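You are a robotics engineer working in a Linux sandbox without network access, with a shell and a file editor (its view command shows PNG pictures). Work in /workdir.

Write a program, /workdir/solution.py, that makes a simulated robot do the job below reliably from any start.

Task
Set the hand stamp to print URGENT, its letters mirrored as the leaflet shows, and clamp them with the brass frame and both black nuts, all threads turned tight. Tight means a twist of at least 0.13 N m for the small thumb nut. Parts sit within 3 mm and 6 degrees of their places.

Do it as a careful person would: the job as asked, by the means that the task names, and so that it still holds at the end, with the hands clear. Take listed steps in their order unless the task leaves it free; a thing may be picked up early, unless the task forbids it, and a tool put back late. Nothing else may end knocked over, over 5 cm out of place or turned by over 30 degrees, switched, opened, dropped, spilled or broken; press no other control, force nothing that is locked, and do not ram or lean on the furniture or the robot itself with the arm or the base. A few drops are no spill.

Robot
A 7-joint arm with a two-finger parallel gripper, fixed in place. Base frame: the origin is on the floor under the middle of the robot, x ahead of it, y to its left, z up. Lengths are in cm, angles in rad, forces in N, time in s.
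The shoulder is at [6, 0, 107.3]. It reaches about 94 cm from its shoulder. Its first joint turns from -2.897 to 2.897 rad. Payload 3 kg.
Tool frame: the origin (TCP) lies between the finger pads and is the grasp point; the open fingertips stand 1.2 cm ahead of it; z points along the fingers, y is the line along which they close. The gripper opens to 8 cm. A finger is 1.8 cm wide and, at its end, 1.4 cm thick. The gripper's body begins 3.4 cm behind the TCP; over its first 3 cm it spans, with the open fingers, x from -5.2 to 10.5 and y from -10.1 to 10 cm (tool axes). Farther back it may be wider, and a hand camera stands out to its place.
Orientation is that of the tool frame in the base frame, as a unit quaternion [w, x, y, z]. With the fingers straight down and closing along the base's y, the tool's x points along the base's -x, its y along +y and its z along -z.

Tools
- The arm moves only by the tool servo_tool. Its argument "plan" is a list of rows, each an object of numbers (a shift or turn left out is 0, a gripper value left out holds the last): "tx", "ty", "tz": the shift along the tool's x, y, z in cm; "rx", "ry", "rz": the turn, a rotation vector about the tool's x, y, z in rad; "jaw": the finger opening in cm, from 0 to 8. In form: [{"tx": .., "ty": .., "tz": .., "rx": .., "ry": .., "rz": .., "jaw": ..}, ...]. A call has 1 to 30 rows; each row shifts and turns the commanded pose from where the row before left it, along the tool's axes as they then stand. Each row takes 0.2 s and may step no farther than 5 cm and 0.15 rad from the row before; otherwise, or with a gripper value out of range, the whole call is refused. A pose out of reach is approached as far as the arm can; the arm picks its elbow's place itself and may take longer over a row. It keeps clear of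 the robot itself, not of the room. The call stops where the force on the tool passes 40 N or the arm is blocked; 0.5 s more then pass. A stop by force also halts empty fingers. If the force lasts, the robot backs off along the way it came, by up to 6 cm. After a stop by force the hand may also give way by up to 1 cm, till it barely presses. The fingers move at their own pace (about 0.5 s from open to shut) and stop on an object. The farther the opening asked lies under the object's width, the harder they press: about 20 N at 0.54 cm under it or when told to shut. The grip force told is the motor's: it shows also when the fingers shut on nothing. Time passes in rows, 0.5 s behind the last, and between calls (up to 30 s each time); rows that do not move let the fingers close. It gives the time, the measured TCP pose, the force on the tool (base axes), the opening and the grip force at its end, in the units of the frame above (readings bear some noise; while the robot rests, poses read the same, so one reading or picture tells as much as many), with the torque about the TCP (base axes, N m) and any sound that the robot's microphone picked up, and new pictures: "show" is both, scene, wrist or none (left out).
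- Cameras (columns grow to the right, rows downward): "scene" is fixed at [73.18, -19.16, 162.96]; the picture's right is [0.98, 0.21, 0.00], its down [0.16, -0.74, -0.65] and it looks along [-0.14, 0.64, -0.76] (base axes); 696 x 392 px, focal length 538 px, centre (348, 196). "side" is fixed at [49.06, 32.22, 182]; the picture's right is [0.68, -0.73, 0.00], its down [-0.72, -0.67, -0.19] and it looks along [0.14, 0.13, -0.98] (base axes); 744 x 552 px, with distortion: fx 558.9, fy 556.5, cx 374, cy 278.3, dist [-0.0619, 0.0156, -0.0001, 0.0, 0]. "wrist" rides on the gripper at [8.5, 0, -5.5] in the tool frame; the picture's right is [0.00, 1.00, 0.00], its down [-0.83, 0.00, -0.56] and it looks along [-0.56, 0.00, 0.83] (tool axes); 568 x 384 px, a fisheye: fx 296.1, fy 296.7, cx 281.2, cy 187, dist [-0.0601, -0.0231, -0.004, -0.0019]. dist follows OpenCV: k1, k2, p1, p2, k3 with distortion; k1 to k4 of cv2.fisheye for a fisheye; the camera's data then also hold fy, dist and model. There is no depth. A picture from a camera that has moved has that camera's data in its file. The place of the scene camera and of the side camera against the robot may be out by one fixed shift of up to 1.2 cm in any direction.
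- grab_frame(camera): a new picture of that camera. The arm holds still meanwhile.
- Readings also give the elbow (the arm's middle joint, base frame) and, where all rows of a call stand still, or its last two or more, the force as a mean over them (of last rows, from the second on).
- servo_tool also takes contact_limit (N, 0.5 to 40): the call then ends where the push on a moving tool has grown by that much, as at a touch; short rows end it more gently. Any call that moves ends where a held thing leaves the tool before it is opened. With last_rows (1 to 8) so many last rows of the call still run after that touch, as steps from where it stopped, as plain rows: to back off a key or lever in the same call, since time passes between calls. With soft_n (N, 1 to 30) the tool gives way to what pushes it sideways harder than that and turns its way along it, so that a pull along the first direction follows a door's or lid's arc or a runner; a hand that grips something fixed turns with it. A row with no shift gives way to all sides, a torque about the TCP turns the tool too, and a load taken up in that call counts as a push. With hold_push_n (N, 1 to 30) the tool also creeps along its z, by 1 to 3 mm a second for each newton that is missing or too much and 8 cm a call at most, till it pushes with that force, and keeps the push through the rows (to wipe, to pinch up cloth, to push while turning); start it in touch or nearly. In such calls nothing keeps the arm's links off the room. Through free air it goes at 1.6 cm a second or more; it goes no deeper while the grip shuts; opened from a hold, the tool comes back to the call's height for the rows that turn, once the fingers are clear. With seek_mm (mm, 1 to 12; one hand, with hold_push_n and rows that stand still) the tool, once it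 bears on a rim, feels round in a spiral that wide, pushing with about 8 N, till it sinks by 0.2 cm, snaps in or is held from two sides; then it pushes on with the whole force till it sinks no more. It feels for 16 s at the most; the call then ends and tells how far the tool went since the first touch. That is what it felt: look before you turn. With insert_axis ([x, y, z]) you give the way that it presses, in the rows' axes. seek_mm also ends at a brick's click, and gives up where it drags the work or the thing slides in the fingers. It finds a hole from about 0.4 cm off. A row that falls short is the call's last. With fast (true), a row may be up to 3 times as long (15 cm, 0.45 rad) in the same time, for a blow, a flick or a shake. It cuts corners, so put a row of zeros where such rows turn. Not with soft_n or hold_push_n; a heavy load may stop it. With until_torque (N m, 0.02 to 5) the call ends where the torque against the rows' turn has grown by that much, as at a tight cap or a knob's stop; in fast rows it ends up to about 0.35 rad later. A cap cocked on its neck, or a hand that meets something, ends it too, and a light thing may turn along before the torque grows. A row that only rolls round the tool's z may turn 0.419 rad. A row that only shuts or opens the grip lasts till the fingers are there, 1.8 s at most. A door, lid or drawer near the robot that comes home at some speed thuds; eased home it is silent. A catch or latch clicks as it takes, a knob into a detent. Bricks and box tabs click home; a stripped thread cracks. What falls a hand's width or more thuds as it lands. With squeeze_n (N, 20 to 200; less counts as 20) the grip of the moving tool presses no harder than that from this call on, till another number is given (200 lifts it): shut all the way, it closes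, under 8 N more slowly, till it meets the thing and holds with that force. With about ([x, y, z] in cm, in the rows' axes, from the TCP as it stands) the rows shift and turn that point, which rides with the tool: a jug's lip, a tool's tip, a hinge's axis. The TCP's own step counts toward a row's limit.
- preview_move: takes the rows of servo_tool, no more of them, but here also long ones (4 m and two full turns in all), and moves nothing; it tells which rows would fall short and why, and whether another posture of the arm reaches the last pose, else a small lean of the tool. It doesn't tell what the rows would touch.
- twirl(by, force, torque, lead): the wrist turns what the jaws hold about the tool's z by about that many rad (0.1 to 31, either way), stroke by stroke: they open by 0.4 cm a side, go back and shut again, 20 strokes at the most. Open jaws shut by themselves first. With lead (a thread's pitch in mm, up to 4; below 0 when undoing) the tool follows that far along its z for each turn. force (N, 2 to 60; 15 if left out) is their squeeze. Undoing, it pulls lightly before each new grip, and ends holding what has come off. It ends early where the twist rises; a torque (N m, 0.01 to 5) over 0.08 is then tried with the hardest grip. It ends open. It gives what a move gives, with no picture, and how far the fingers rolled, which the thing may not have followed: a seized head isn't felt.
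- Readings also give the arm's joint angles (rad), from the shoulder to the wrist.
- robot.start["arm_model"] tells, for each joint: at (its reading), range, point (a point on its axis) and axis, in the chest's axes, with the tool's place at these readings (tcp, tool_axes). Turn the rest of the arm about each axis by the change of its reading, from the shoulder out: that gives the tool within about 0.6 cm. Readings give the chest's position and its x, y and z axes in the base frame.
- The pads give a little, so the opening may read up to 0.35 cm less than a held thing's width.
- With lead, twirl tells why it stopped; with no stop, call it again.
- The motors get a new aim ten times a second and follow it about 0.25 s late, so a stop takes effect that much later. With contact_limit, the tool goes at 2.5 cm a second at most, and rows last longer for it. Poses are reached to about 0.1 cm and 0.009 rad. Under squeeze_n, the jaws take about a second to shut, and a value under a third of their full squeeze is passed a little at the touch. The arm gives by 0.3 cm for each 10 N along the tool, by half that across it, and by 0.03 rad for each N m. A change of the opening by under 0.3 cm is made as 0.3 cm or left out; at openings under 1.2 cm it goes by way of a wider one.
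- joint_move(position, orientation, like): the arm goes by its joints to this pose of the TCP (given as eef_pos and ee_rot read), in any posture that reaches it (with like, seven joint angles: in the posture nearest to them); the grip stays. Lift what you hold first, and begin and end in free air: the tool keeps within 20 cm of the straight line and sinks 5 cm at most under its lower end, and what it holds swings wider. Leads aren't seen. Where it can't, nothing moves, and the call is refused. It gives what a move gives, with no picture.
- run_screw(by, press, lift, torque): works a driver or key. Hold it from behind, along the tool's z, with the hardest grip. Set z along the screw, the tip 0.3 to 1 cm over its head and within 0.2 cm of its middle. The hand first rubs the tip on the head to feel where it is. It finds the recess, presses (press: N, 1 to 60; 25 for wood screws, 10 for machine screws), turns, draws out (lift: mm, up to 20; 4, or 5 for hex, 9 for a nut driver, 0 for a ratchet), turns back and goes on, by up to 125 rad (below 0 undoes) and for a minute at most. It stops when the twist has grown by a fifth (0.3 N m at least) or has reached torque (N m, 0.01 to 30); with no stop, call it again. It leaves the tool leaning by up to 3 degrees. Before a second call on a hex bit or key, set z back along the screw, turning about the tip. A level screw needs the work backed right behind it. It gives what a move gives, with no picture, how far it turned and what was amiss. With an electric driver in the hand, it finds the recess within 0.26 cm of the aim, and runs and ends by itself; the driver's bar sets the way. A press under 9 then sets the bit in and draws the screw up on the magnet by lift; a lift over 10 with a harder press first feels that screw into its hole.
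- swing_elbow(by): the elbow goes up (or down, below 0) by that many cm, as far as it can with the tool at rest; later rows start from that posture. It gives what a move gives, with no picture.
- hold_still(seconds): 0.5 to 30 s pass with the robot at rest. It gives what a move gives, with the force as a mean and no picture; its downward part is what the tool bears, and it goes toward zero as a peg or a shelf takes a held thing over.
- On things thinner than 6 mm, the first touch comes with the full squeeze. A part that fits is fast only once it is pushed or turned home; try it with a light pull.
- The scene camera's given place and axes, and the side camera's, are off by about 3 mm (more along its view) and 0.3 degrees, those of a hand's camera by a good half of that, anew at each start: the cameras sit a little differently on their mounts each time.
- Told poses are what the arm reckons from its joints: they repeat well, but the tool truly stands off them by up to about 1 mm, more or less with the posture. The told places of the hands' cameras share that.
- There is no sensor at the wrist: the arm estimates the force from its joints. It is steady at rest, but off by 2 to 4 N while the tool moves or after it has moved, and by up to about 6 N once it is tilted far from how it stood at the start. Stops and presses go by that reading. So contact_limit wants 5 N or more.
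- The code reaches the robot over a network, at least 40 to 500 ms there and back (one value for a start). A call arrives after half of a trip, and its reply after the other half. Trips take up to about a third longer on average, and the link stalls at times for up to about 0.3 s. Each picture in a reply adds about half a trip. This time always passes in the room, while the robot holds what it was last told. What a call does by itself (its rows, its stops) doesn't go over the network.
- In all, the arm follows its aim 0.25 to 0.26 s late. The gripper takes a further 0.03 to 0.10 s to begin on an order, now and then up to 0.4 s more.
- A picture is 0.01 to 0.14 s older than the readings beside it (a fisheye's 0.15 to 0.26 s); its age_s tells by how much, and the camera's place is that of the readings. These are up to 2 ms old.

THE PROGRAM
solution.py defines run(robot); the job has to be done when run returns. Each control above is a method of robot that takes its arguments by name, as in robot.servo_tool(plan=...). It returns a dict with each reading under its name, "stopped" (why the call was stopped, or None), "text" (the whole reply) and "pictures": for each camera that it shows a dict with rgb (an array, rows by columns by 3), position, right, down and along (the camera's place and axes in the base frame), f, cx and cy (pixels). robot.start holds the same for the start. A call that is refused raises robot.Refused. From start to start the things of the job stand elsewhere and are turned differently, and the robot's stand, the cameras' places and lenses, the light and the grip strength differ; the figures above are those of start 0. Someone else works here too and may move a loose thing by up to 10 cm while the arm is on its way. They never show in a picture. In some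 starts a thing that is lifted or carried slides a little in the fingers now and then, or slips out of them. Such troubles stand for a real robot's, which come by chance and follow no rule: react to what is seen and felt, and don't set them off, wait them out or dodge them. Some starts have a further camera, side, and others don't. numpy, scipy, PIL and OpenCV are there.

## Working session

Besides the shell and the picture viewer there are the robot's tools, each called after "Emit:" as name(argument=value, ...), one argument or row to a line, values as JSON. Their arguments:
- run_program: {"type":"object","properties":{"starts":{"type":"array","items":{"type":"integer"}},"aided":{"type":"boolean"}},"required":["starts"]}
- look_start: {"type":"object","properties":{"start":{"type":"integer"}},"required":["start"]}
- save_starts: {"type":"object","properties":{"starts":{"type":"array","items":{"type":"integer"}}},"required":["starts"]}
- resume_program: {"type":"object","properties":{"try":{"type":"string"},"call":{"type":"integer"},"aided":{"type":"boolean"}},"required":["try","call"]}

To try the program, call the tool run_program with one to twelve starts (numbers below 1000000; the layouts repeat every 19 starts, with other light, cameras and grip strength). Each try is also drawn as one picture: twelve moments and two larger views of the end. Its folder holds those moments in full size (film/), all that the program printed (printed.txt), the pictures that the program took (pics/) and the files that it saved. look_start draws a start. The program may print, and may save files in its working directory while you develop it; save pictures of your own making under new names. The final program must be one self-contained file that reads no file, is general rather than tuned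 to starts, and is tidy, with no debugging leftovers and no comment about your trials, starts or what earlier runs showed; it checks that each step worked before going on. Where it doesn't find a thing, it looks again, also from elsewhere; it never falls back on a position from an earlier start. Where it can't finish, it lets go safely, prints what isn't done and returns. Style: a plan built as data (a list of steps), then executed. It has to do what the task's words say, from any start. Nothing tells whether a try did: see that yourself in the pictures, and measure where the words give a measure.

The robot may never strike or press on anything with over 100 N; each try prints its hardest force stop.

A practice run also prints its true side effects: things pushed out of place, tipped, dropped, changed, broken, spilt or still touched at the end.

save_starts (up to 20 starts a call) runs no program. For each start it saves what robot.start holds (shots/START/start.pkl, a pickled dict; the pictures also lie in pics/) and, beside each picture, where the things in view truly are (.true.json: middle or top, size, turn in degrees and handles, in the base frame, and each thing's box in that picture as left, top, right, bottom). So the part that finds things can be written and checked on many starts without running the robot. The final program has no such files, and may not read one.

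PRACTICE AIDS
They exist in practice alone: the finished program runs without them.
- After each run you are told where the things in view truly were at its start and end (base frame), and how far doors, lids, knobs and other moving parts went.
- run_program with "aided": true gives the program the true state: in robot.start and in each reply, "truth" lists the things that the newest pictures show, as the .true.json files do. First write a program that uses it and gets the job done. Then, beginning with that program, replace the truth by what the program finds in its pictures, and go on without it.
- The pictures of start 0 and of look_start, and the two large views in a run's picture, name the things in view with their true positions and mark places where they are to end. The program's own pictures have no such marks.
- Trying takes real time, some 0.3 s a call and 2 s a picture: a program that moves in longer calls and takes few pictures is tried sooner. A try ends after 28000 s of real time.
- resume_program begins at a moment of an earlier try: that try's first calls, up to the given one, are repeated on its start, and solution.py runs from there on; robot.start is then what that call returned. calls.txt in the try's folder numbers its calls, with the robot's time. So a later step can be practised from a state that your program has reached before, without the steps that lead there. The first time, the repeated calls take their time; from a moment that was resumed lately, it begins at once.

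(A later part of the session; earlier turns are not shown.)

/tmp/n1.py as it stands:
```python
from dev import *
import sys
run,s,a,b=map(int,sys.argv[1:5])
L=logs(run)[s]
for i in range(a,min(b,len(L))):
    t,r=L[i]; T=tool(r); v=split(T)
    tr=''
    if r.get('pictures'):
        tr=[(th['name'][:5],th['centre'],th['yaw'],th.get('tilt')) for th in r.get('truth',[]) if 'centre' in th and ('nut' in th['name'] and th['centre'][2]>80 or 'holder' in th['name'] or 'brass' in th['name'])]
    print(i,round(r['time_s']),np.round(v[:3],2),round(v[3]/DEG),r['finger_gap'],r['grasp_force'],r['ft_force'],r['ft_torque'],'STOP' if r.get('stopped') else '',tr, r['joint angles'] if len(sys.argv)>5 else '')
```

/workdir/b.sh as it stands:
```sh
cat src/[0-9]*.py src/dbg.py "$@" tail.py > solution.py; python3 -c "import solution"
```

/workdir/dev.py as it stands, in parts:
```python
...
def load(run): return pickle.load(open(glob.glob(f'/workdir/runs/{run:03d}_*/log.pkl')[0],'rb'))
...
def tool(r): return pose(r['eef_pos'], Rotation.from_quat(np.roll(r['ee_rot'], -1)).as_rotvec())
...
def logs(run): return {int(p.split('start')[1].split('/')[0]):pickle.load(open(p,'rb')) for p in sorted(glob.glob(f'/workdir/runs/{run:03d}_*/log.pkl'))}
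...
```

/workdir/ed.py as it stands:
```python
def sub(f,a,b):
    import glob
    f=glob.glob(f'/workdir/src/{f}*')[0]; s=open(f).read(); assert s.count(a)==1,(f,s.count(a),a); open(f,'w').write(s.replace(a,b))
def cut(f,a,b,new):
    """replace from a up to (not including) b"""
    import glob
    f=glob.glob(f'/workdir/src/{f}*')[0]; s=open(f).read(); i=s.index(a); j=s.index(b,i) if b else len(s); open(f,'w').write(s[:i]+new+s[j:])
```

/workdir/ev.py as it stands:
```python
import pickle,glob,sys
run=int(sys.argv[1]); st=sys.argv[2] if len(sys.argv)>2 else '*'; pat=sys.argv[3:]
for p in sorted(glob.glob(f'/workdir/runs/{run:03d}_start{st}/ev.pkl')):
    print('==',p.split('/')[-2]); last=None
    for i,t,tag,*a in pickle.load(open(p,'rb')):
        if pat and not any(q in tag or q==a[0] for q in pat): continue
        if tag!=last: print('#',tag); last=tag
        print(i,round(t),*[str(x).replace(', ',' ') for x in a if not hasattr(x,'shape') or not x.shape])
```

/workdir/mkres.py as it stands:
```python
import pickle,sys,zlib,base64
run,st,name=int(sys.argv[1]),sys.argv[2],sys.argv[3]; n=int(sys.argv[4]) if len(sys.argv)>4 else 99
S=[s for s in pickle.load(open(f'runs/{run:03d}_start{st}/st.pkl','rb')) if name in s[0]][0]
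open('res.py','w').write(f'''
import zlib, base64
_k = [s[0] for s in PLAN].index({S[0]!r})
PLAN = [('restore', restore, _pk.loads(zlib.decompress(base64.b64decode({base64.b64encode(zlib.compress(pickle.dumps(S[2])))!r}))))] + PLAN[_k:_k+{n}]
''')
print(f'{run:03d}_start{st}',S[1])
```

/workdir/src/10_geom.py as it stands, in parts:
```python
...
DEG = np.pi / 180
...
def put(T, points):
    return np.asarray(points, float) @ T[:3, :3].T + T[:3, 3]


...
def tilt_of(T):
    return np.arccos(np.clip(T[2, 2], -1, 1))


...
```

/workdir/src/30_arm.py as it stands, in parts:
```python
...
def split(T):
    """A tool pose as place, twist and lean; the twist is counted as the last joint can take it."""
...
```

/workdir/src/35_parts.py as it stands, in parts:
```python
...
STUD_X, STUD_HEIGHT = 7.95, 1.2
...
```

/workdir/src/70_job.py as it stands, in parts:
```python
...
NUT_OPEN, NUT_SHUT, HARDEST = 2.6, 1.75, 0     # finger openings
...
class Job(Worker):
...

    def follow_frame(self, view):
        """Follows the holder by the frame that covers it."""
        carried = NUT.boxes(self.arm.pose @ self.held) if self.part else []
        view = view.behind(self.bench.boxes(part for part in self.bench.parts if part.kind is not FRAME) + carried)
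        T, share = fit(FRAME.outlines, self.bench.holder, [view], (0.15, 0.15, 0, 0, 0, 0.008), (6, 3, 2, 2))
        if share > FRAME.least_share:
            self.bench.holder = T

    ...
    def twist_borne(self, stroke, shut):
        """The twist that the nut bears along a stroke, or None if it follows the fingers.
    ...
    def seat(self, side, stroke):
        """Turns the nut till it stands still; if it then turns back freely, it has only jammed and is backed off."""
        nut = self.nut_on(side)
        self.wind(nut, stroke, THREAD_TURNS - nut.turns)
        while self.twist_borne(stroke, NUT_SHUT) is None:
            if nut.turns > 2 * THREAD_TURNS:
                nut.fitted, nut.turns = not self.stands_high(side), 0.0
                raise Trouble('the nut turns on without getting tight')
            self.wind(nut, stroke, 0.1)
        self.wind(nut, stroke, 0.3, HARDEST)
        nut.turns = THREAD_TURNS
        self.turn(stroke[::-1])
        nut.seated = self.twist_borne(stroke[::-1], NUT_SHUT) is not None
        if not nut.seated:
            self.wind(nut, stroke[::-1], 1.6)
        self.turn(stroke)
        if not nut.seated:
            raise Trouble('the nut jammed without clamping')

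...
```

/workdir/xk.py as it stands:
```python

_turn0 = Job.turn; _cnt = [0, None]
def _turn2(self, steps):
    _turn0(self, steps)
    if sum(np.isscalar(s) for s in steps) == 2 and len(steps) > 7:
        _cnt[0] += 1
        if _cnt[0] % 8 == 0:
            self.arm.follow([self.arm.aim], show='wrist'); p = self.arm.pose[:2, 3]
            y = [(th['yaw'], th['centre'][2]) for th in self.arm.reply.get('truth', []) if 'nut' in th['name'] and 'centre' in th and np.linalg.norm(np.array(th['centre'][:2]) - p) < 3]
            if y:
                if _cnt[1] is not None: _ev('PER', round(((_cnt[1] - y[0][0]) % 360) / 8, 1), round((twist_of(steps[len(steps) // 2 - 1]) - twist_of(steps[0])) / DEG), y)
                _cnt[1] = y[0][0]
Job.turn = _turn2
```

```bash
cd /workdir && python3 chk.py 58 | cut -c1-400; python3 ev.py 058 112 | grep "PER\|twist\|UNDO\|#" | cut -c1-150; python3 mkres.py 56 105 "run the left nut down"; sh b.sh res.py xk.py
```

```text
== 112 (L17) t=1404 grip=41.8
    right lean 55 past 45.0 z 83.1;    left lean 45 past 34.0 z 83.1;
     [('t', None), ('t', None), ('t', None), ('t', None), ('t', None), ('t', None), ('t', None), ('t', 0.25), ('U', -0.15), ('t', 0.26), ('t', 0.29), ('t', 0.18), ('t', 0.07), ('U', -0.28), ('t', 0.47), ('t', 0.34), ('t', 0.52)]
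    refit shares None 0.52
# run the left nut down
22 413 PER 27.0 27 [(12.0 83.5)]
31 446 PER 27.5 27 [(152.0 83.4)]
40 479 PER 27.9 27 [(-71.0 83.4)]
49 513 PER 27.4 27 [(70.0 83.3)]
58 547 PER 27.2 27 [(-148.0 83.3)]
67 581 PER 27.5 27 [(-8.0 83.2)]
# tighten the left nut
81 618 PER 26.6 25 [(139.0 83.2)]
90 649 PER 24.4 25 [(-56.0 83.1)]
99 681 PER 26.2 25 [(94.0 83.1)]
113 716 twist None [2.07 2.07 2.05 2.05 2.07] 22.1
115 720 PER 3.6 25 [(65.0 83.1)]
123 733 twist None [2.09 2.07 2.07 2.07 2.07] 18.0
132 749 twist None [2.09 2.07 2.05 2.05 2.05] 21.6
141 765 twist None [2.09 2.07 2.05 2.05 2.05] 21.3
150 781 twist None [2.09 2.07 2.07 2.05 2.05] 20.7
152 786 PER 0.4 25 [(62.0 83.1)]
160 800 twist None [2.09 2.07 2.05 2.05 2.05] 21.6
169 816 twist None [2.09 2.07 2.07 2.05 2.05] 21.6
179 834 twist 0.25 [2.09 2.09 2.07 2.05 2.05 2.05] 21.4
183 847 PER 0.6 25 [(57.0 83.1)]
193 866 UNDO -0.15 [2.07 2.07 2.07 2.09 2.12] 22.5
204 885 twist 0.26 [2.07 2.07 2.07 2.05 2.02 2.0] 40.6
214 904 twist 0.29 [2.07 2.07 2.07 2.05 2.0 2.0] 40.7
217 912 PER 0.2 25 [(55.0 83.1)]
225 923 twist 0.18 [2.07 2.07 2.07 2.05 2.02 2.0] 41.3
# set on the right nut
# run the right nut down
256 997 PER 9.4 30 [(-20.0 83.5)]
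265 1030 PER 29.9 30 [(101.0 83.5)]
274 1064 PER 29.4 30 [(-134.0 83.4)]
283 1098 PER 30.1 30 [(-15.0 83.4)]
292 1131 PER 30.1 30 [(104.0 83.3)]
301 1165 PER 29.5 30 [(-132.0 83.3)]
# tighten the right nut
315 1206 PER 30.1 31 [(-13.0 83.2)]
324 1240 PER 31.4 31 [(96.0 83.1)]
333 1274 PER 30.9 31 [(-151.0 83.1)]
346 1299 twist 0.07 [2.07 2.07 2.09 2.09 2.09 2.09 2.07 2.05] 19.5
360 1331 UNDO -0.28 [2.07 2.07 2.05 2.05 2.07 2.07 2.09] 20.1
363 1338 PER 4.1 31 [(176.0 83.1)]
373 1354 twist 0.47 [2.07 2.07 2.05 2.02 2.0 2.0 2.02] 41.1
384 1377 twist 0.34 [2.07 2.07 2.05 2.02 2.0 2.0 2.02] 41.3
395 1397 twist 0.52 [2.07 2.07 2.07 2.02 2.0 2.0 2.02] 41.0
# inspect the stamp
056_start105 247
```

```bash
cd /workdir && cat > /tmp/g1.py <<'EOF'
from dev import *
for run in (48,49,50,56,57,58):
  for s,L in logs(run).items():
    E=pickle.load(open(f'runs/{run:03d}_start{s}/ev.pkl','rb')); top=max(r['grasp_force'] for _,r in L)
    n=0
    for i,t,tag,*a in E:
        if a[0] in('twist','UNDO'):
            R=[r for _,r in L[i-len(a[2])-1:i-1]]; F=[r['grasp_force'] for r in R if r['finger_gap']<2.3]
            if max(F)<top-4 or top<24:
                n+=1
                if a[1] is None or n<3: print(run,s,round(top),a[0][0],a[1],'ptp %.1f'%np.ptp(F),'g %.2f'%np.ptp([g for g in a[2] if g<2.3]),*F)
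EOF
python3 -c "exec(open('/tmp/g1.py').read())" | cut -c1-150
```

```text
48 76 35 U None ptp 1.0 g 0.00 17.9 18.0 18.4 18.4 18.0 18.5 18.2 18.0 18.0 17.5 18.5 18.1
48 76 35 U None ptp 1.0 g 0.00 19.4 19.5 19.3 19.3 19.3 18.8 18.5 18.9 18.8 19.3 19.1 19.2
48 76 35 U None ptp 0.9 g 0.00 19.4 19.7 19.7 19.7 19.1 19.3 19.7 19.9 19.4 19.0 19.6 19.6
49 48 21 t 0.22 ptp 0.9 g 0.08 20.0 20.0 20.2 19.9 20.5 20.6 19.7 20.0
49 48 21 U -0.11 ptp 1.6 g 0.06 19.3 19.3 19.7 19.9 20.0 19.5 19.6 18.4 18.7 19.2 19.0
49 48 21 t None ptp 1.6 g 0.00 19.9 20.1 20.7 19.9 19.1 20.2 20.0 20.2 20.0 19.9
49 48 21 t None ptp 0.9 g 0.04 19.5 19.9 20.1 19.4 19.9 20.3 19.8 20.3 19.7 19.8
49 60 21 t 0.2 ptp 1.0 g 0.07 20.1 20.4 19.5 20.2 19.6 19.9 19.9 19.7 20.5 19.6
49 60 21 U -0.19 ptp 1.8 g 0.07 19.1 19.5 19.6 19.9 18.8 18.7 18.1 19.1
49 61 32 U -0.17 ptp 3.5 g 0.07 16.9 17.9 17.3 17.6 16.4 15.8 17.9 18.4 19.3
49 61 32 U -0.26 ptp 2.2 g 0.07 18.6 18.2 18.1 16.7 16.6 16.4 16.9 17.3
49 93 27 U -0.11 ptp 2.2 g 0.06 18.0 17.8 16.8 16.0 16.9 17.3 17.8 18.2
49 93 27 U -0.2 ptp 2.3 g 0.06 17.8 18.5 18.5 19.3 20.1
50 76 34 t 0.22 ptp 2.1 g 0.04 19.8 20.7 20.8 20.9 20.6 20.3 19.7 18.8 19.6 19.5 19.0 20.7
50 76 34 U None ptp 1.4 g 0.00 19.3 19.4 20.1 19.1 19.4 19.6 19.5 19.5 20.0 19.2 18.7 19.1
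50 76 34 t None ptp 2.7 g 0.04 19.7 19.2 18.5 19.4 19.6 19.9 21.0 21.1 21.2 20.9 20.4 19.9
50 76 34 t None ptp 2.6 g 0.04 19.8 19.6 18.7 18.5 18.8 18.2 18.9 19.6 19.7 20.3 20.8 19.9
50 76 34 t None ptp 2.4 g 0.08 19.3 19.5 19.0 18.1 17.8 17.1 17.5 18.8 18.6 19.2 19.0 19.1
56 104 29 t 0.13 ptp 2.3 g 0.08 17.1 16.7 16.7 15.2 14.8 15.8
56 104 29 U -0.14 ptp 0.7 g 0.04 17.4 17.5 18.1
56 105 42 t 0.14 ptp 3.3 g 0.08 20.5 20.2 20.9 20.2 20.2 19.0 17.6 17.7 18.6
56 105 42 U -0.36 ptp 2.2 g 0.04 19.8 18.9 18.6 18.5 19.2 20.7
56 108 38 t 0.15 ptp 1.7 g 0.06 21.4 20.3 19.8 19.7 21.1
56 108 38 U -0.17 ptp 1.1 g 0.03 18.0 18.2 19.1
56 112 42 t 0.08 ptp 3.2 g 0.04 19.5 18.7 18.1 17.6 18.3 19.2 19.1 20.8
56 112 42 U None ptp 1.3 g 0.02 20.0 18.7 19.8 19.0 19.3 19.3 19.2 18.9 19.4 19.1 19.4
56 112 42 U None ptp 1.3 g 0.02 20.3 19.6 19.1 19.1 19.4 19.5 19.0 19.1 19.0 19.1 19.1
56 95 44 t 0.24 ptp 2.9 g 0.07 17.2 18.3 19.0 18.9 19.3 18.2 17.1 16.5 16.4 18.0
56 95 44 t 0.25 ptp 2.9 g 0.07 21.0 22.3 21.4 21.7 21.5 20.3 19.4 20.0 19.4
56 95 44 U None ptp 1.0 g 0.00 17.3 17.3 17.4 16.9 16.9 16.8 16.6 16.8 16.4 16.6 16.7
56 95 44 U None ptp 0.8 g 0.02 16.9 16.8 16.8 17.1 16.7 17.0 16.7 17.5 16.9 16.9 17.0
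56 96 36 t 0.21 ptp 1.5 g 0.06 21.3 20.6 21.1 22.1
56 96 36 U -0.17 ptp 2.1 g 0.08 20.7 19.7 18.9 18.6 19.7
57 95 44 t None ptp 0.9 g 0.00 16.9 17.0 16.4 16.3 16.9 17.2 17.1
57 95 44 t 0.12 ptp 3.7 g 0.07 17.0 16.8 17.4 16.6 20.3 20.1 19.2 19.5
58 112 42 t None ptp 2.0 g 0.02 22.8 22.2 20.8 21.9 22.1
58 112 42 t None ptp 1.2 g 0.02 19.2 19.2 18.4 18.4 18.0
58 112 42 t None ptp 2.1 g 0.04 22.9 22.2 21.1 20.8 21.6
58 112 42 t None ptp 2.4 g 0.04 23.4 22.6 21.7 21.0 21.3
58 112 42 t None ptp 2.5 g 0.04 23.2 22.6 21.8 21.2 20.7
58 112 42 t None ptp 2.8 g 0.04 24.1 23.7 21.6 21.3 21.6
58 112 42 t None ptp 2.2 g 0.04 23.0 22.5 21.2 20.8 21.6
```

```bash
cd /workdir && python3 - <<'EOF'
from ed import *
sub('70', "while self.twist_borne(stroke, NUT_SHUT) is None:", "while self.twist_borne(stroke, HARDEST) is None:")
EOF
sh b.sh res.py xk.py
```

```text
(no output)
```

Emit:
resume_program(
  try="056_start105",
  call=247,
  aided=true,
)

```text
start 105: the program ran to its end; ended at 1875 s after 631 calls; force stops 0; side effects: none; picture: runs/059_start105/film.png
truly, at the start (base frame, cm): letter u block middle [64.3, 51.6, 75.2], turned 1.0 degrees; letter r block middle [66.3, 30.4, 75.2], turned 49.0 degrees; letter g block middle [71.3, 41.7, 75.2], turned -172.0 degrees; letter e block middle [59.0, 39.8, 75.2], turned -99.0 degrees; letter n block middle [62.5, 35.6, 75.2], turned 172.0 degrees; letter t block middle [55.6, 34.5, 75.2], turned 115.0 degrees; brass frame middle [78.6, 25.0, 75.6], turned -72.0 degrees; small thumb nut middle [68.1, 36.6, 74.5], turned 134.0 degrees; small thumb nut middle [69.7, 17.6, 74.5], turned 29.0 degrees; letter f block middle [55.0, 41.9, 75.2], turned -39.0 degrees; red tape gun middle [47.7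, 66.7, 76.9], turned 55.0 degrees; letter c block middle [64.4, 43.1, 75.2], turned -49.0 degrees
truly, at the end (base frame, cm): letter u block middle [83.0, 43.7, 82.6], turned -45.0 degrees; letter r block middle [81.7, 45.0, 82.6], turned -45.0 degrees; letter g block middle [80.5, 46.2, 82.6], turned -45.0 degrees; letter e block middle [79.2, 47.5, 82.6], turned -45.0 degrees; letter n block middle [78.0, 48.7, 82.6], turned -45.0 degrees; letter t block middle [76.7, 50.0, 82.6], turned -45.0 degrees; brass frame middle [79.9, 46.9, 82.4], turned -45.0 degrees; small thumb nut middle [74.2, 52.4, 83.1], turned 93.0 degrees; small thumb nut middle [85.6, 41.1, 83.1], turned -7.0 degrees; stamp holder middle [79.9, 46.7, 79.5], turned -45.0 degrees; letter c block middle [64.4, 43.1, 75.2], turned -49.0 degrees; stamp leaflet middle [92.3, 63.7, 87.3], turned -56.0 degrees; letter f block middle [55.0, 41.9, 75.2], turned -39.0 degrees; frame rest middle [78.6, 25.0, 74.7], turned -72.0 degrees; red tape gun middle [47.7, 66.7, 76.9], turned 55.0 degrees; sender label middle [102.9, 24.0, 80.5], turned 45.0 degrees
truly, parts that move: white carton right wall turns from 90 (shut) to 0 (open) degrees: 2 at the start, 2 to 2 on the way, 2 at the end; white carton right bottom flap turns from 90 (shut) to 0 (open) degrees: -0 at the start, -0 to -0 on the way, -0 at the end
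The nut stands still in the hardest grip and bears 0.25 N m.
The nut stands still in the hardest grip and bears 0.21 N m.
The stamp is set to URGENT and clamped.
t 1874.6 calls 625 cpu 5
```

```bash
cd /workdir && python3 chk.py 59 | cut -c1-400; python3 ev.py 059 105 | grep "PER\|twist\|UNDO\|#" | cut -c1-150
```

```text
== 105 (L10) t=1875 grip=41.7
    right lean 55 past 37.0 z 83.1;    left lean 45 past 38.0 z 83.1;
     [('t', None), ('t', None), ('t', 0.26), ('U', -0.14), ('t', 0.26), ('t', 0.28), ('t', 0.2), ('t', None), ('t', None), ('t', None), ('t', None), ('t', None), ('t', None), ('t', None), ('t', None), ('t', None), ('t', None), ('t', None), ('t', None), ('t', None), ('t', None), ('t', 0.37), ('U', -0.21), ('t', 0.17), ('t', 0.25), ('t', 0.22)]
    refit shares None 0.69
# run the left nut down
22 480 PER 26.1 27 [(80.0 83.5)]
31 513 PER 25.4 27 [(-123.0 83.4)]
40 546 PER 25.8 27 [(31.0 83.4)]
49 579 PER 26.1 27 [(-178.0 83.3)]
58 613 PER 26.4 27 [(-29.0 83.3)]
67 646 PER 26.0 27 [(123.0 83.3)]
# tighten the left nut
81 686 PER 24.4 27 [(-72.0 83.2)]
90 718 PER 25.4 27 [(85.0 83.2)]
99 752 PER 25.1 27 [(-116.0 83.1)]
112 778 twist None [2.02 2.02 2.02 2.02 2.02 2.02 2.02] 41.0
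123 797 twist None [2.03 2.02 2.02 2.02 2.02 2.02 2.02] 41.3
126 806 PER 18.2 27 [(98.0 83.1)]
135 817 twist 0.26 [2.07 2.07 2.05 2.04 2.02 2.0 2.02] 41.4
147 848 UNDO -0.14 [2.04 2.05 2.05 2.08] 21.6
160 870 twist 0.26 [2.07 2.07 2.07 2.05 2.03 2.02 2.0 2.0] 41.2
162 875 PER 0.5 27 [(94.0 83.1)]
173 891 twist 0.28 [2.07 2.07 2.07 2.05 2.04 2.02 2.02 2.02] 40.9
185 912 twist 0.2 [2.07 2.07 2.07 2.07 2.05 2.02 2.02 2.02] 41.5
# set on the right nut
# run the right nut down
269 1037 PER 17.5 17 [(-46.0 83.6)]
278 1064 PER 14.1 17 [(-159.0 83.5)]
287 1091 PER 12.5 17 [(101.0 83.5)]
296 1118 PER 13.5 17 [(-7.0 83.5)]
305 1144 PER 12.9 17 [(-110.0 83.5)]
314 1171 PER 13.9 17 [(139.0 83.4)]
323 1199 PER 12.0 17 [(43.0 83.4)]
332 1226 PER 14.5 17 [(-73.0 83.4)]
341 1252 PER 13.0 17 [(-177.0 83.4)]
350 1278 PER 13.5 17 [(75.0 83.3)]
359 1305 PER 12.1 17 [(-22.0 83.3)]
# tighten the right nut
373 1340 PER 10.9 18 [(-109.0 83.3)]
382 1369 PER 11.4 18 [(160.0 83.3)]
391 1398 PER 12.1 18 [(63.0 83.3)]
400 1428 PER 13.8 18 [(-47.0 83.2)]
409 1459 PER 6.6 18 [(-100.0 83.2)]
422 1490 twist None [2.05 2.05 2.05 2.05 2.05] 41.1
425 1498 PER 11.6 18 [(167.0 83.2)]
433 1509 twist None [2.02 2.02 2.02 2.02 2.02] 40.7
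443 1528 twist None [2.05 2.05 2.05 2.05 2.05] 41.3
453 1548 twist None [2.08 2.07 2.07 2.07 2.07] 40.9
455 1552 PER 8.0 18 [(103.0 83.2)]
464 1568 twist None [2.02 2.02 2.02 2.02 2.02] 40.9
474 1587 twist None [2.08 2.08 2.08 2.08 2.08] 40.9
478 1598 PER 16.0 18 [(-25.0 83.2)]
485 1606 twist None [2.02 2.02 2.02 2.02 2.02] 41.0
495 1625 twist None [2.02 2.02 2.02 2.02 2.02] 41.3
505 1644 twist None [2.07 2.08 2.08 2.07 2.07] 40.8
508 1652 PER 17.5 18 [(-165.0 83.1)]
516 1665 twist None [2.04 2.04 2.04 2.03 2.04] 41.6
526 1684 twist None [2.05 2.05 2.05 2.05 2.05] 40.8
536 1703 twist None [2.04 2.04 2.04 2.04 2.04] 40.7
538 1708 PER 19.1 18 [(42.0 83.1)]
547 1723 twist None [2.04 2.04 2.04 2.04 2.04] 41.1
557 1744 twist None [2.03 2.03 2.02 2.02 2.02] 40.8
561 1755 PER 5.6 18 [(-3.0 83.1)]
569 1765 twist 0.37 [2.05 2.05 2.04 2.03 2.02 2.02] 41.0
583 1802 UNDO -0.21 [2.05 2.05 2.05 2.08] 20.9
586 1808 PER 0.2 18 [(-5.0 83.1)]
596 1826 twist 0.17 [2.05 2.05 2.04 2.02 2.02 2.02] 41.2
607 1846 twist 0.25 [2.07 2.05 2.03 2.03 2.02 2.02] 40.8
611 1858 PER 0.2 18 [(-7.0 83.1)]
619 1867 twist 0.22 [2.05 2.05 2.04 2.04 2.02 2.02] 40.9
# inspect the stamp
```

```bash
cd /workdir && for r in "105 410 434" "105 100 113"; do python3 -c "import sys; sys.argv=['x','59']+'$r'.split()+['j']; exec(open('/tmp/n1.py').read())" | cut -c1-210; echo; done
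```

```text
410 1463 [ 85.240  41.330  84.390] 174 2.65 0.1 [-1.0, -0.2, 2.3] [0.26, 0.26, 0.36]   [0.515, 1.316, -0.009, 0.757, -1.201, 0.529, -1.599]
411 1466 [ 85.220  41.320  84.420] 174 2.6 0.0 [-1.3, -0.8, 3.0] [0.12, 0.32, 0.25]   [0.517, 1.312, -0.016, 0.763, -1.187, 0.522, -1.6]
412 1470 [ 85.180  41.340  84.380] 174 2.61 0.3 [-2.2, -1.9, 3.2] [0.13, 0.39, 0.56]   [0.524, 1.314, -0.026, 0.761, -1.175, 0.527, -1.609]
413 1473 [ 85.210  41.340  84.430] 174 2.57 0.2 [-0.7, -0.8, 2.6] [0.21, 0.4, 0.34]   [0.499, 1.314, 0.03, 0.757, -1.239, 0.543, -1.592]
414 1477 [ 85.230  41.340  84.410] 174 2.65 0.1 [-1.1, -0.5, 3.4] [0.19, 0.54, 0.32]   [0.504, 1.318, 0.019, 0.754, -1.225, 0.541, -1.6]
415 1480 [ 85.280  41.320  84.390] 174 2.61 0.0 [-1.4, 0.0, 1.5] [0.07, 0.21, 0.34]   [0.508, 1.318, 0.005, 0.754, -1.216, 0.534, -1.599]
416 1483 [ 85.390  41.060  84.490] 189 2.05 40.7 [-1.7, -5.6, 1.6] [0.17, 0.01, 0.3]   [0.424, 1.295, 0.038, 0.82, -1.26, 0.26, -1.759]
417 1484 [ 85.390  41.070  84.490] 186 2.05 41.2 [-2.6, -6.7, 2.0] [0.21, -0.01, 0.41]   [0.445, 1.292, 0.021, 0.82, -1.257, 0.311, -1.71]
418 1485 [ 85.380  41.070  84.480] 183 2.05 40.6 [2.1, -4.8, 2.2] [0.17, 0.1, 0.37]   [0.466, 1.288, 0.005, 0.817, -1.253, 0.363, -1.66]
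419 1486 [ 85.370  41.080  84.480] 179 2.05 41.0 [2.1, -6.4, 4.3] [0.15, 0.18, 0.4]   [0.482, 1.292, -0.002, 0.806, -1.241, 0.415, -1.63]
420 1487 [ 85.370  41.090  84.480] 177 2.05 41.1 [1.1, -5.5, 3.6] [0.09, 0.33, 0.51]   [0.496, 1.299, -0.003, 0.791, -1.229, 0.464, -1.609]
421 1488 [ 85.380  41.100  84.480] 174 2.05 40.8 [1.0, -5.8, 3.5] [0.13, 0.2, 0.46]   [0.51, 1.316, 0.002, 0.756, -1.203, 0.536, -1.604]
422 1490 [ 85.380  41.100  84.470] 174 2.65 0.0 [-0.6, -1.0, 1.5] [0.15, 0.25, 0.48]   [0.508, 1.314, 0.002, 0.759, -1.203, 0.532, -1.604]
423 1493 [ 85.260  41.340  84.400] 174 2.57 0.5 [-1.3, -2.7, 2.9] [0.29, 0.4, 0.31]   [0.517, 1.316, -0.01, 0.756, -1.194, 0.532, -1.602]
424 1497 [ 85.240  41.330  84.370] 174 2.57 1.3 [-1.5, -3.3, 1.0] [0.35, 0.35, 0.41]   [0.518, 1.316, -0.016, 0.757, -1.178, 0.529, -1.616]
425 1498 [ 85.240  41.320  84.380] 174 2.57 0.5 [-1.5, -2.1, 1.9] [0.33, 0.32, 0.4]  [('brass', [79.9, 46.9, 82.4], -45.0, 0), ('small', [74.2, 52.4, 83.1], 93.0, 0), ('small', [85.6, 41.1, 83.2], 167.0, 0), ('
426 1501 [ 85.220  41.330  84.380] 174 2.57 0.6 [-2.2, -0.8, 3.3] [0.09, 0.34, 0.33]   [0.524, 1.311, -0.033, 0.766, -1.176, 0.517, -1.595]
427 1504 [ 85.340  41.050  84.470] 189 2.02 41.0 [0.7, -6.5, 2.4] [-0.02, 0.19, 0.37]   [0.45, 1.292, -0.016, 0.827, -1.236, 0.248, -1.738]
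428 1504 [ 85.330  41.060  84.470] 186 2.02 41.1 [1.1, -5.2, 2.6] [-0.09, 0.26, 0.35]   [0.471, 1.286, -0.031, 0.827, -1.23, 0.3, -1.689]
429 1505 [ 85.340  41.070  84.470] 183 2.02 41.4 [0.9, -4.7, 2.6] [-0.15, 0.15, 0.51]   [0.487, 1.286, -0.038, 0.822, -1.222, 0.351, -1.658]
430 1506 [ 85.330  41.080  84.470] 179 2.02 41.3 [0.9, -6.2, 3.4] [-0.04, 0.41, 0.55]   [0.503, 1.29, -0.044, 0.81, -1.206, 0.41, -1.632]
431 1507 [ 85.330  41.090  84.470] 177 2.02 40.7 [-0.3, -7.0, 2.9] [-0.06, 0.37, 0.47]   [0.517, 1.299, -0.045, 0.791, -1.19, 0.464, -1.614]
432 1508 [ 85.330  41.100  84.470] 174 2.02 41.7 [1.0, -3.7, 2.6] [-0.02, 0.26, 0.4]   [0.527, 1.311, -0.045, 0.768, -1.171, 0.517, -1.6]
433 1509 [ 85.190  41.370  84.510] 174 2.63 0.4 [-1.4, -2.1, 2.7] [0.21, 0.21, 0.46]   [0.525, 1.309, -0.033, 0.766, -1.161, 0.52, -1.613]

100 756 [ 74.020  52.540  84.430] 164 2.6 0.0 [-1.3, -0.9, 2.5] [0.28, 0.24, 0.37]   [0.735, 1.25, 0.035, 0.799, -0.96, 0.869, -1.564]
101 760 [ 74.050  52.600  84.460] 164 2.55 0.1 [-1.8, 0.0, 2.7] [0.2, 0.43, 0.3]   [0.737, 1.255, 0.031, 0.787, -0.941, 0.873, -1.574]
102 764 [ 74.060  52.560  84.460] 164 2.57 0.1 [-1.1, 0.4, 2.3] [0.1, 0.26, 0.3]   [0.74, 1.248, 0.021, 0.803, -0.939, 0.859, -1.571]
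103 768 [ 74.050  52.570  84.450] 164 2.6 0.0 [-0.8, 0.2, 2.4] [0.19, 0.22, 0.25]   [0.747, 1.251, 0.009, 0.796, -0.932, 0.866, -1.573]
104 771 [ 74.090  52.400  84.480] 188 2.02 41.3 [1.2, -2.8, 3.8] [0.1, 0.25, 0.26]   [0.648, 1.115, 0.024, 1.084, -1.073, 0.438, -1.745]
105 772 [ 74.080  52.390  84.470] 185 2.02 41.1 [2.0, -2.4, 2.6] [0.1, 0.19, 0.25]   [0.663, 1.119, 0.017, 1.068, -1.059, 0.483, -1.709]
106 772 [ 74.080  52.400  84.470] 181 2.02 40.6 [0.7, -2.0, 3.4] [0.25, 0.11, 0.31]   [0.681, 1.129, 0.01, 1.042, -1.04, 0.545, -1.674]
107 773 [ 74.080  52.410  84.470] 178 2.02 41.3 [1.5, -3.0, 3.4] [0.21, 0.24, 0.24]   [0.695, 1.141, 0.007, 1.016, -1.025, 0.595, -1.648]
108 774 [ 74.090  52.420  84.470] 175 2.02 41.3 [-1.3, -5.0, 5.4] [0.16, 0.28, 0.25]   [0.709, 1.161, 0.003, 0.976, -1.002, 0.66, -1.623]
109 775 [ 74.090  52.430  84.470] 171 2.02 41.0 [0.9, -4.4, 4.0] [0.11, 0.3, 0.34]   [0.723, 1.18, 0.002, 0.935, -0.981, 0.719, -1.6]
110 776 [ 74.090  52.440  84.470] 168 2.02 41.0 [0.9, -4.6, 4.2] [0.21, 0.25, 0.36]   [0.737, 1.208, 0.0, 0.881, -0.956, 0.784, -1.581]
111 777 [ 74.090  52.450  84.470] 165 2.02 41.0 [1.4, -4.2, 3.2] [0.14, 0.26, 0.56]   [0.749, 1.246, 0.0, 0.808, -0.93, 0.857, -1.569]
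112 778 [ 74.060  52.550  84.460] 165 2.61 0.0 [-0.9, -0.8, 2.0] [0.14, 0.17, 0.41]   [0.75, 1.251, 0.002, 0.798, -0.929, 0.86, -1.571]
```

```bash
cd /workdir && cat > /tmp/f1.py <<'EOF'
from dev import *
for run in (56,57,58,59):
  for s,L in logs(run).items():
    E=pickle.load(open(f'runs/{run:03d}_start{s}/ev.pkl','rb'))
    for i,t,tag,*a in E:
        if a[0]=='follow_frame' and 'set on' not in tag:
            r=L[i][1]; T=a[-1]; tl=tool(r); side=1 if 'right' in tag else -1
            n=[th['centre'] for th in r.get('truth',[]) if 'nut' in th['name'] and 'centre' in th and np.linalg.norm(np.array(th['centre'][:2])-tl[:2,3])<3]
            if n and (run>56 or s in(96,104)):
                d=put(T,(side*STUD_X,0,0))-n[0]; d[2]=0
                print(run,s,i,tag,'lean',round(180-tilt_of(tl)/DEG),'err along closing %.2f, along heading %.2f'%(d@tl[:3,1],d@np.cross(tl[:3,1],[0,0,1])),a[1],a[2])
EOF
python3 -c "exec(open('/tmp/f1.py').read())" | cut -c1-170
```

```text
56 104 149 run the left nut down lean 0 err along closing 0.04, along heading 0.15 [0.02, -0.0, 0.0, 0.0, 0.0, 0.19] 0.99
56 104 173 tighten the left nut lean 0 err along closing -0.04, along heading 0.13 [0.01, 0.05, 0.0, 0.0, 0.0, -0.16] 0.83
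56 104 296 run the right nut down lean 0 err along closing -0.10, along heading 0.23 [-0.12, -0.01, 0.0, 0.0, 0.0, 0.19] 0.89
56 104 320 tighten the right nut lean 0 err along closing -0.11, along heading 0.19 [0.04, 0.04, 0.0, 0.0, 0.0, -0.18] 0.74
56 96 177 run the left nut down lean 0 err along closing -0.02, along heading -0.11 [0.03, 0.04, 0.0, 0.0, 0.0, -0.31] 0.85
56 96 201 tighten the left nut lean 0 err along closing -0.10, along heading -0.03 [-0.09, 0.08, 0.0, 0.0, 0.0, 0.03] 0.74
56 96 274 run the right nut down lean 0 err along closing -0.01, along heading -0.03 [-0.0, 0.05, 0.0, 0.0, 0.0, 0.4] 0.75
56 96 298 tighten the right nut lean 0 err along closing -0.01, along heading -0.05 [0.02, 0.0, 0.0, 0.0, 0.0, -0.01] 0.74
57 95 2 run the left nut down lean 45 err along closing 0.09, along heading -0.14 [0.05, -0.01, 0.0, 0.0, 0.0, 0.13] 0.77
57 95 68 tighten the left nut lean 45 err along closing 0.21, along heading -0.19 [0.1, -0.14, 0.0, 0.0, 0.0, -0.4] 0.7
57 95 191 run the right nut down lean 55 err along closing 0.11, along heading -0.04 [-0.0, -0.02, 0.0, 0.0, 0.0, -0.11] 0.64
57 95 251 tighten the right nut lean 55 err along closing 0.12, along heading -0.07 [0.03, 0.0, 0.0, 0.0, 0.0, -0.0] 0.62
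58 112 2 run the left nut down lean 45 err along closing -0.01, along heading -0.05 [0.0, 0.03, 0.0, 0.0, 0.0, -0.18] 0.7
58 112 70 tighten the left nut lean 45 err along closing 0.02, along heading -0.25 [0.11, -0.07, 0.0, 0.0, 0.0, -0.54] 0.74
58 112 245 run the right nut down lean 55 err along closing 0.08, along heading -0.04 [-0.04, -0.03, 0.0, 0.0, 0.0, 0.1] 0.52
58 112 307 tighten the right nut lean 55 err along closing 0.11, along heading -0.07 [0.05, -0.02, 0.0, 0.0, 0.0, 0.04] 0.62
59 105 2 run the left nut down lean 45 err along closing -0.07, along heading -0.05 [0.01, -0.02, 0.0, 0.0, 0.0, -0.37] 0.79
59 105 70 tighten the left nut lean 45 err along closing -0.09, along heading 0.06 [-0.03, -0.02, 0.0, 0.0, 0.0, -0.32] 0.71
59 105 261 run the right nut down lean 55 err along closing -0.27, along heading 0.05 [0.03, 0.05, 0.0, 0.0, 0.0, -0.04] 0.69
59 105 366 tighten the right nut lean 55 err along closing -0.19, along heading 0.10 [0.01, 0.03, 0.0, 0.0, 0.0, 0.15] 0.74
```

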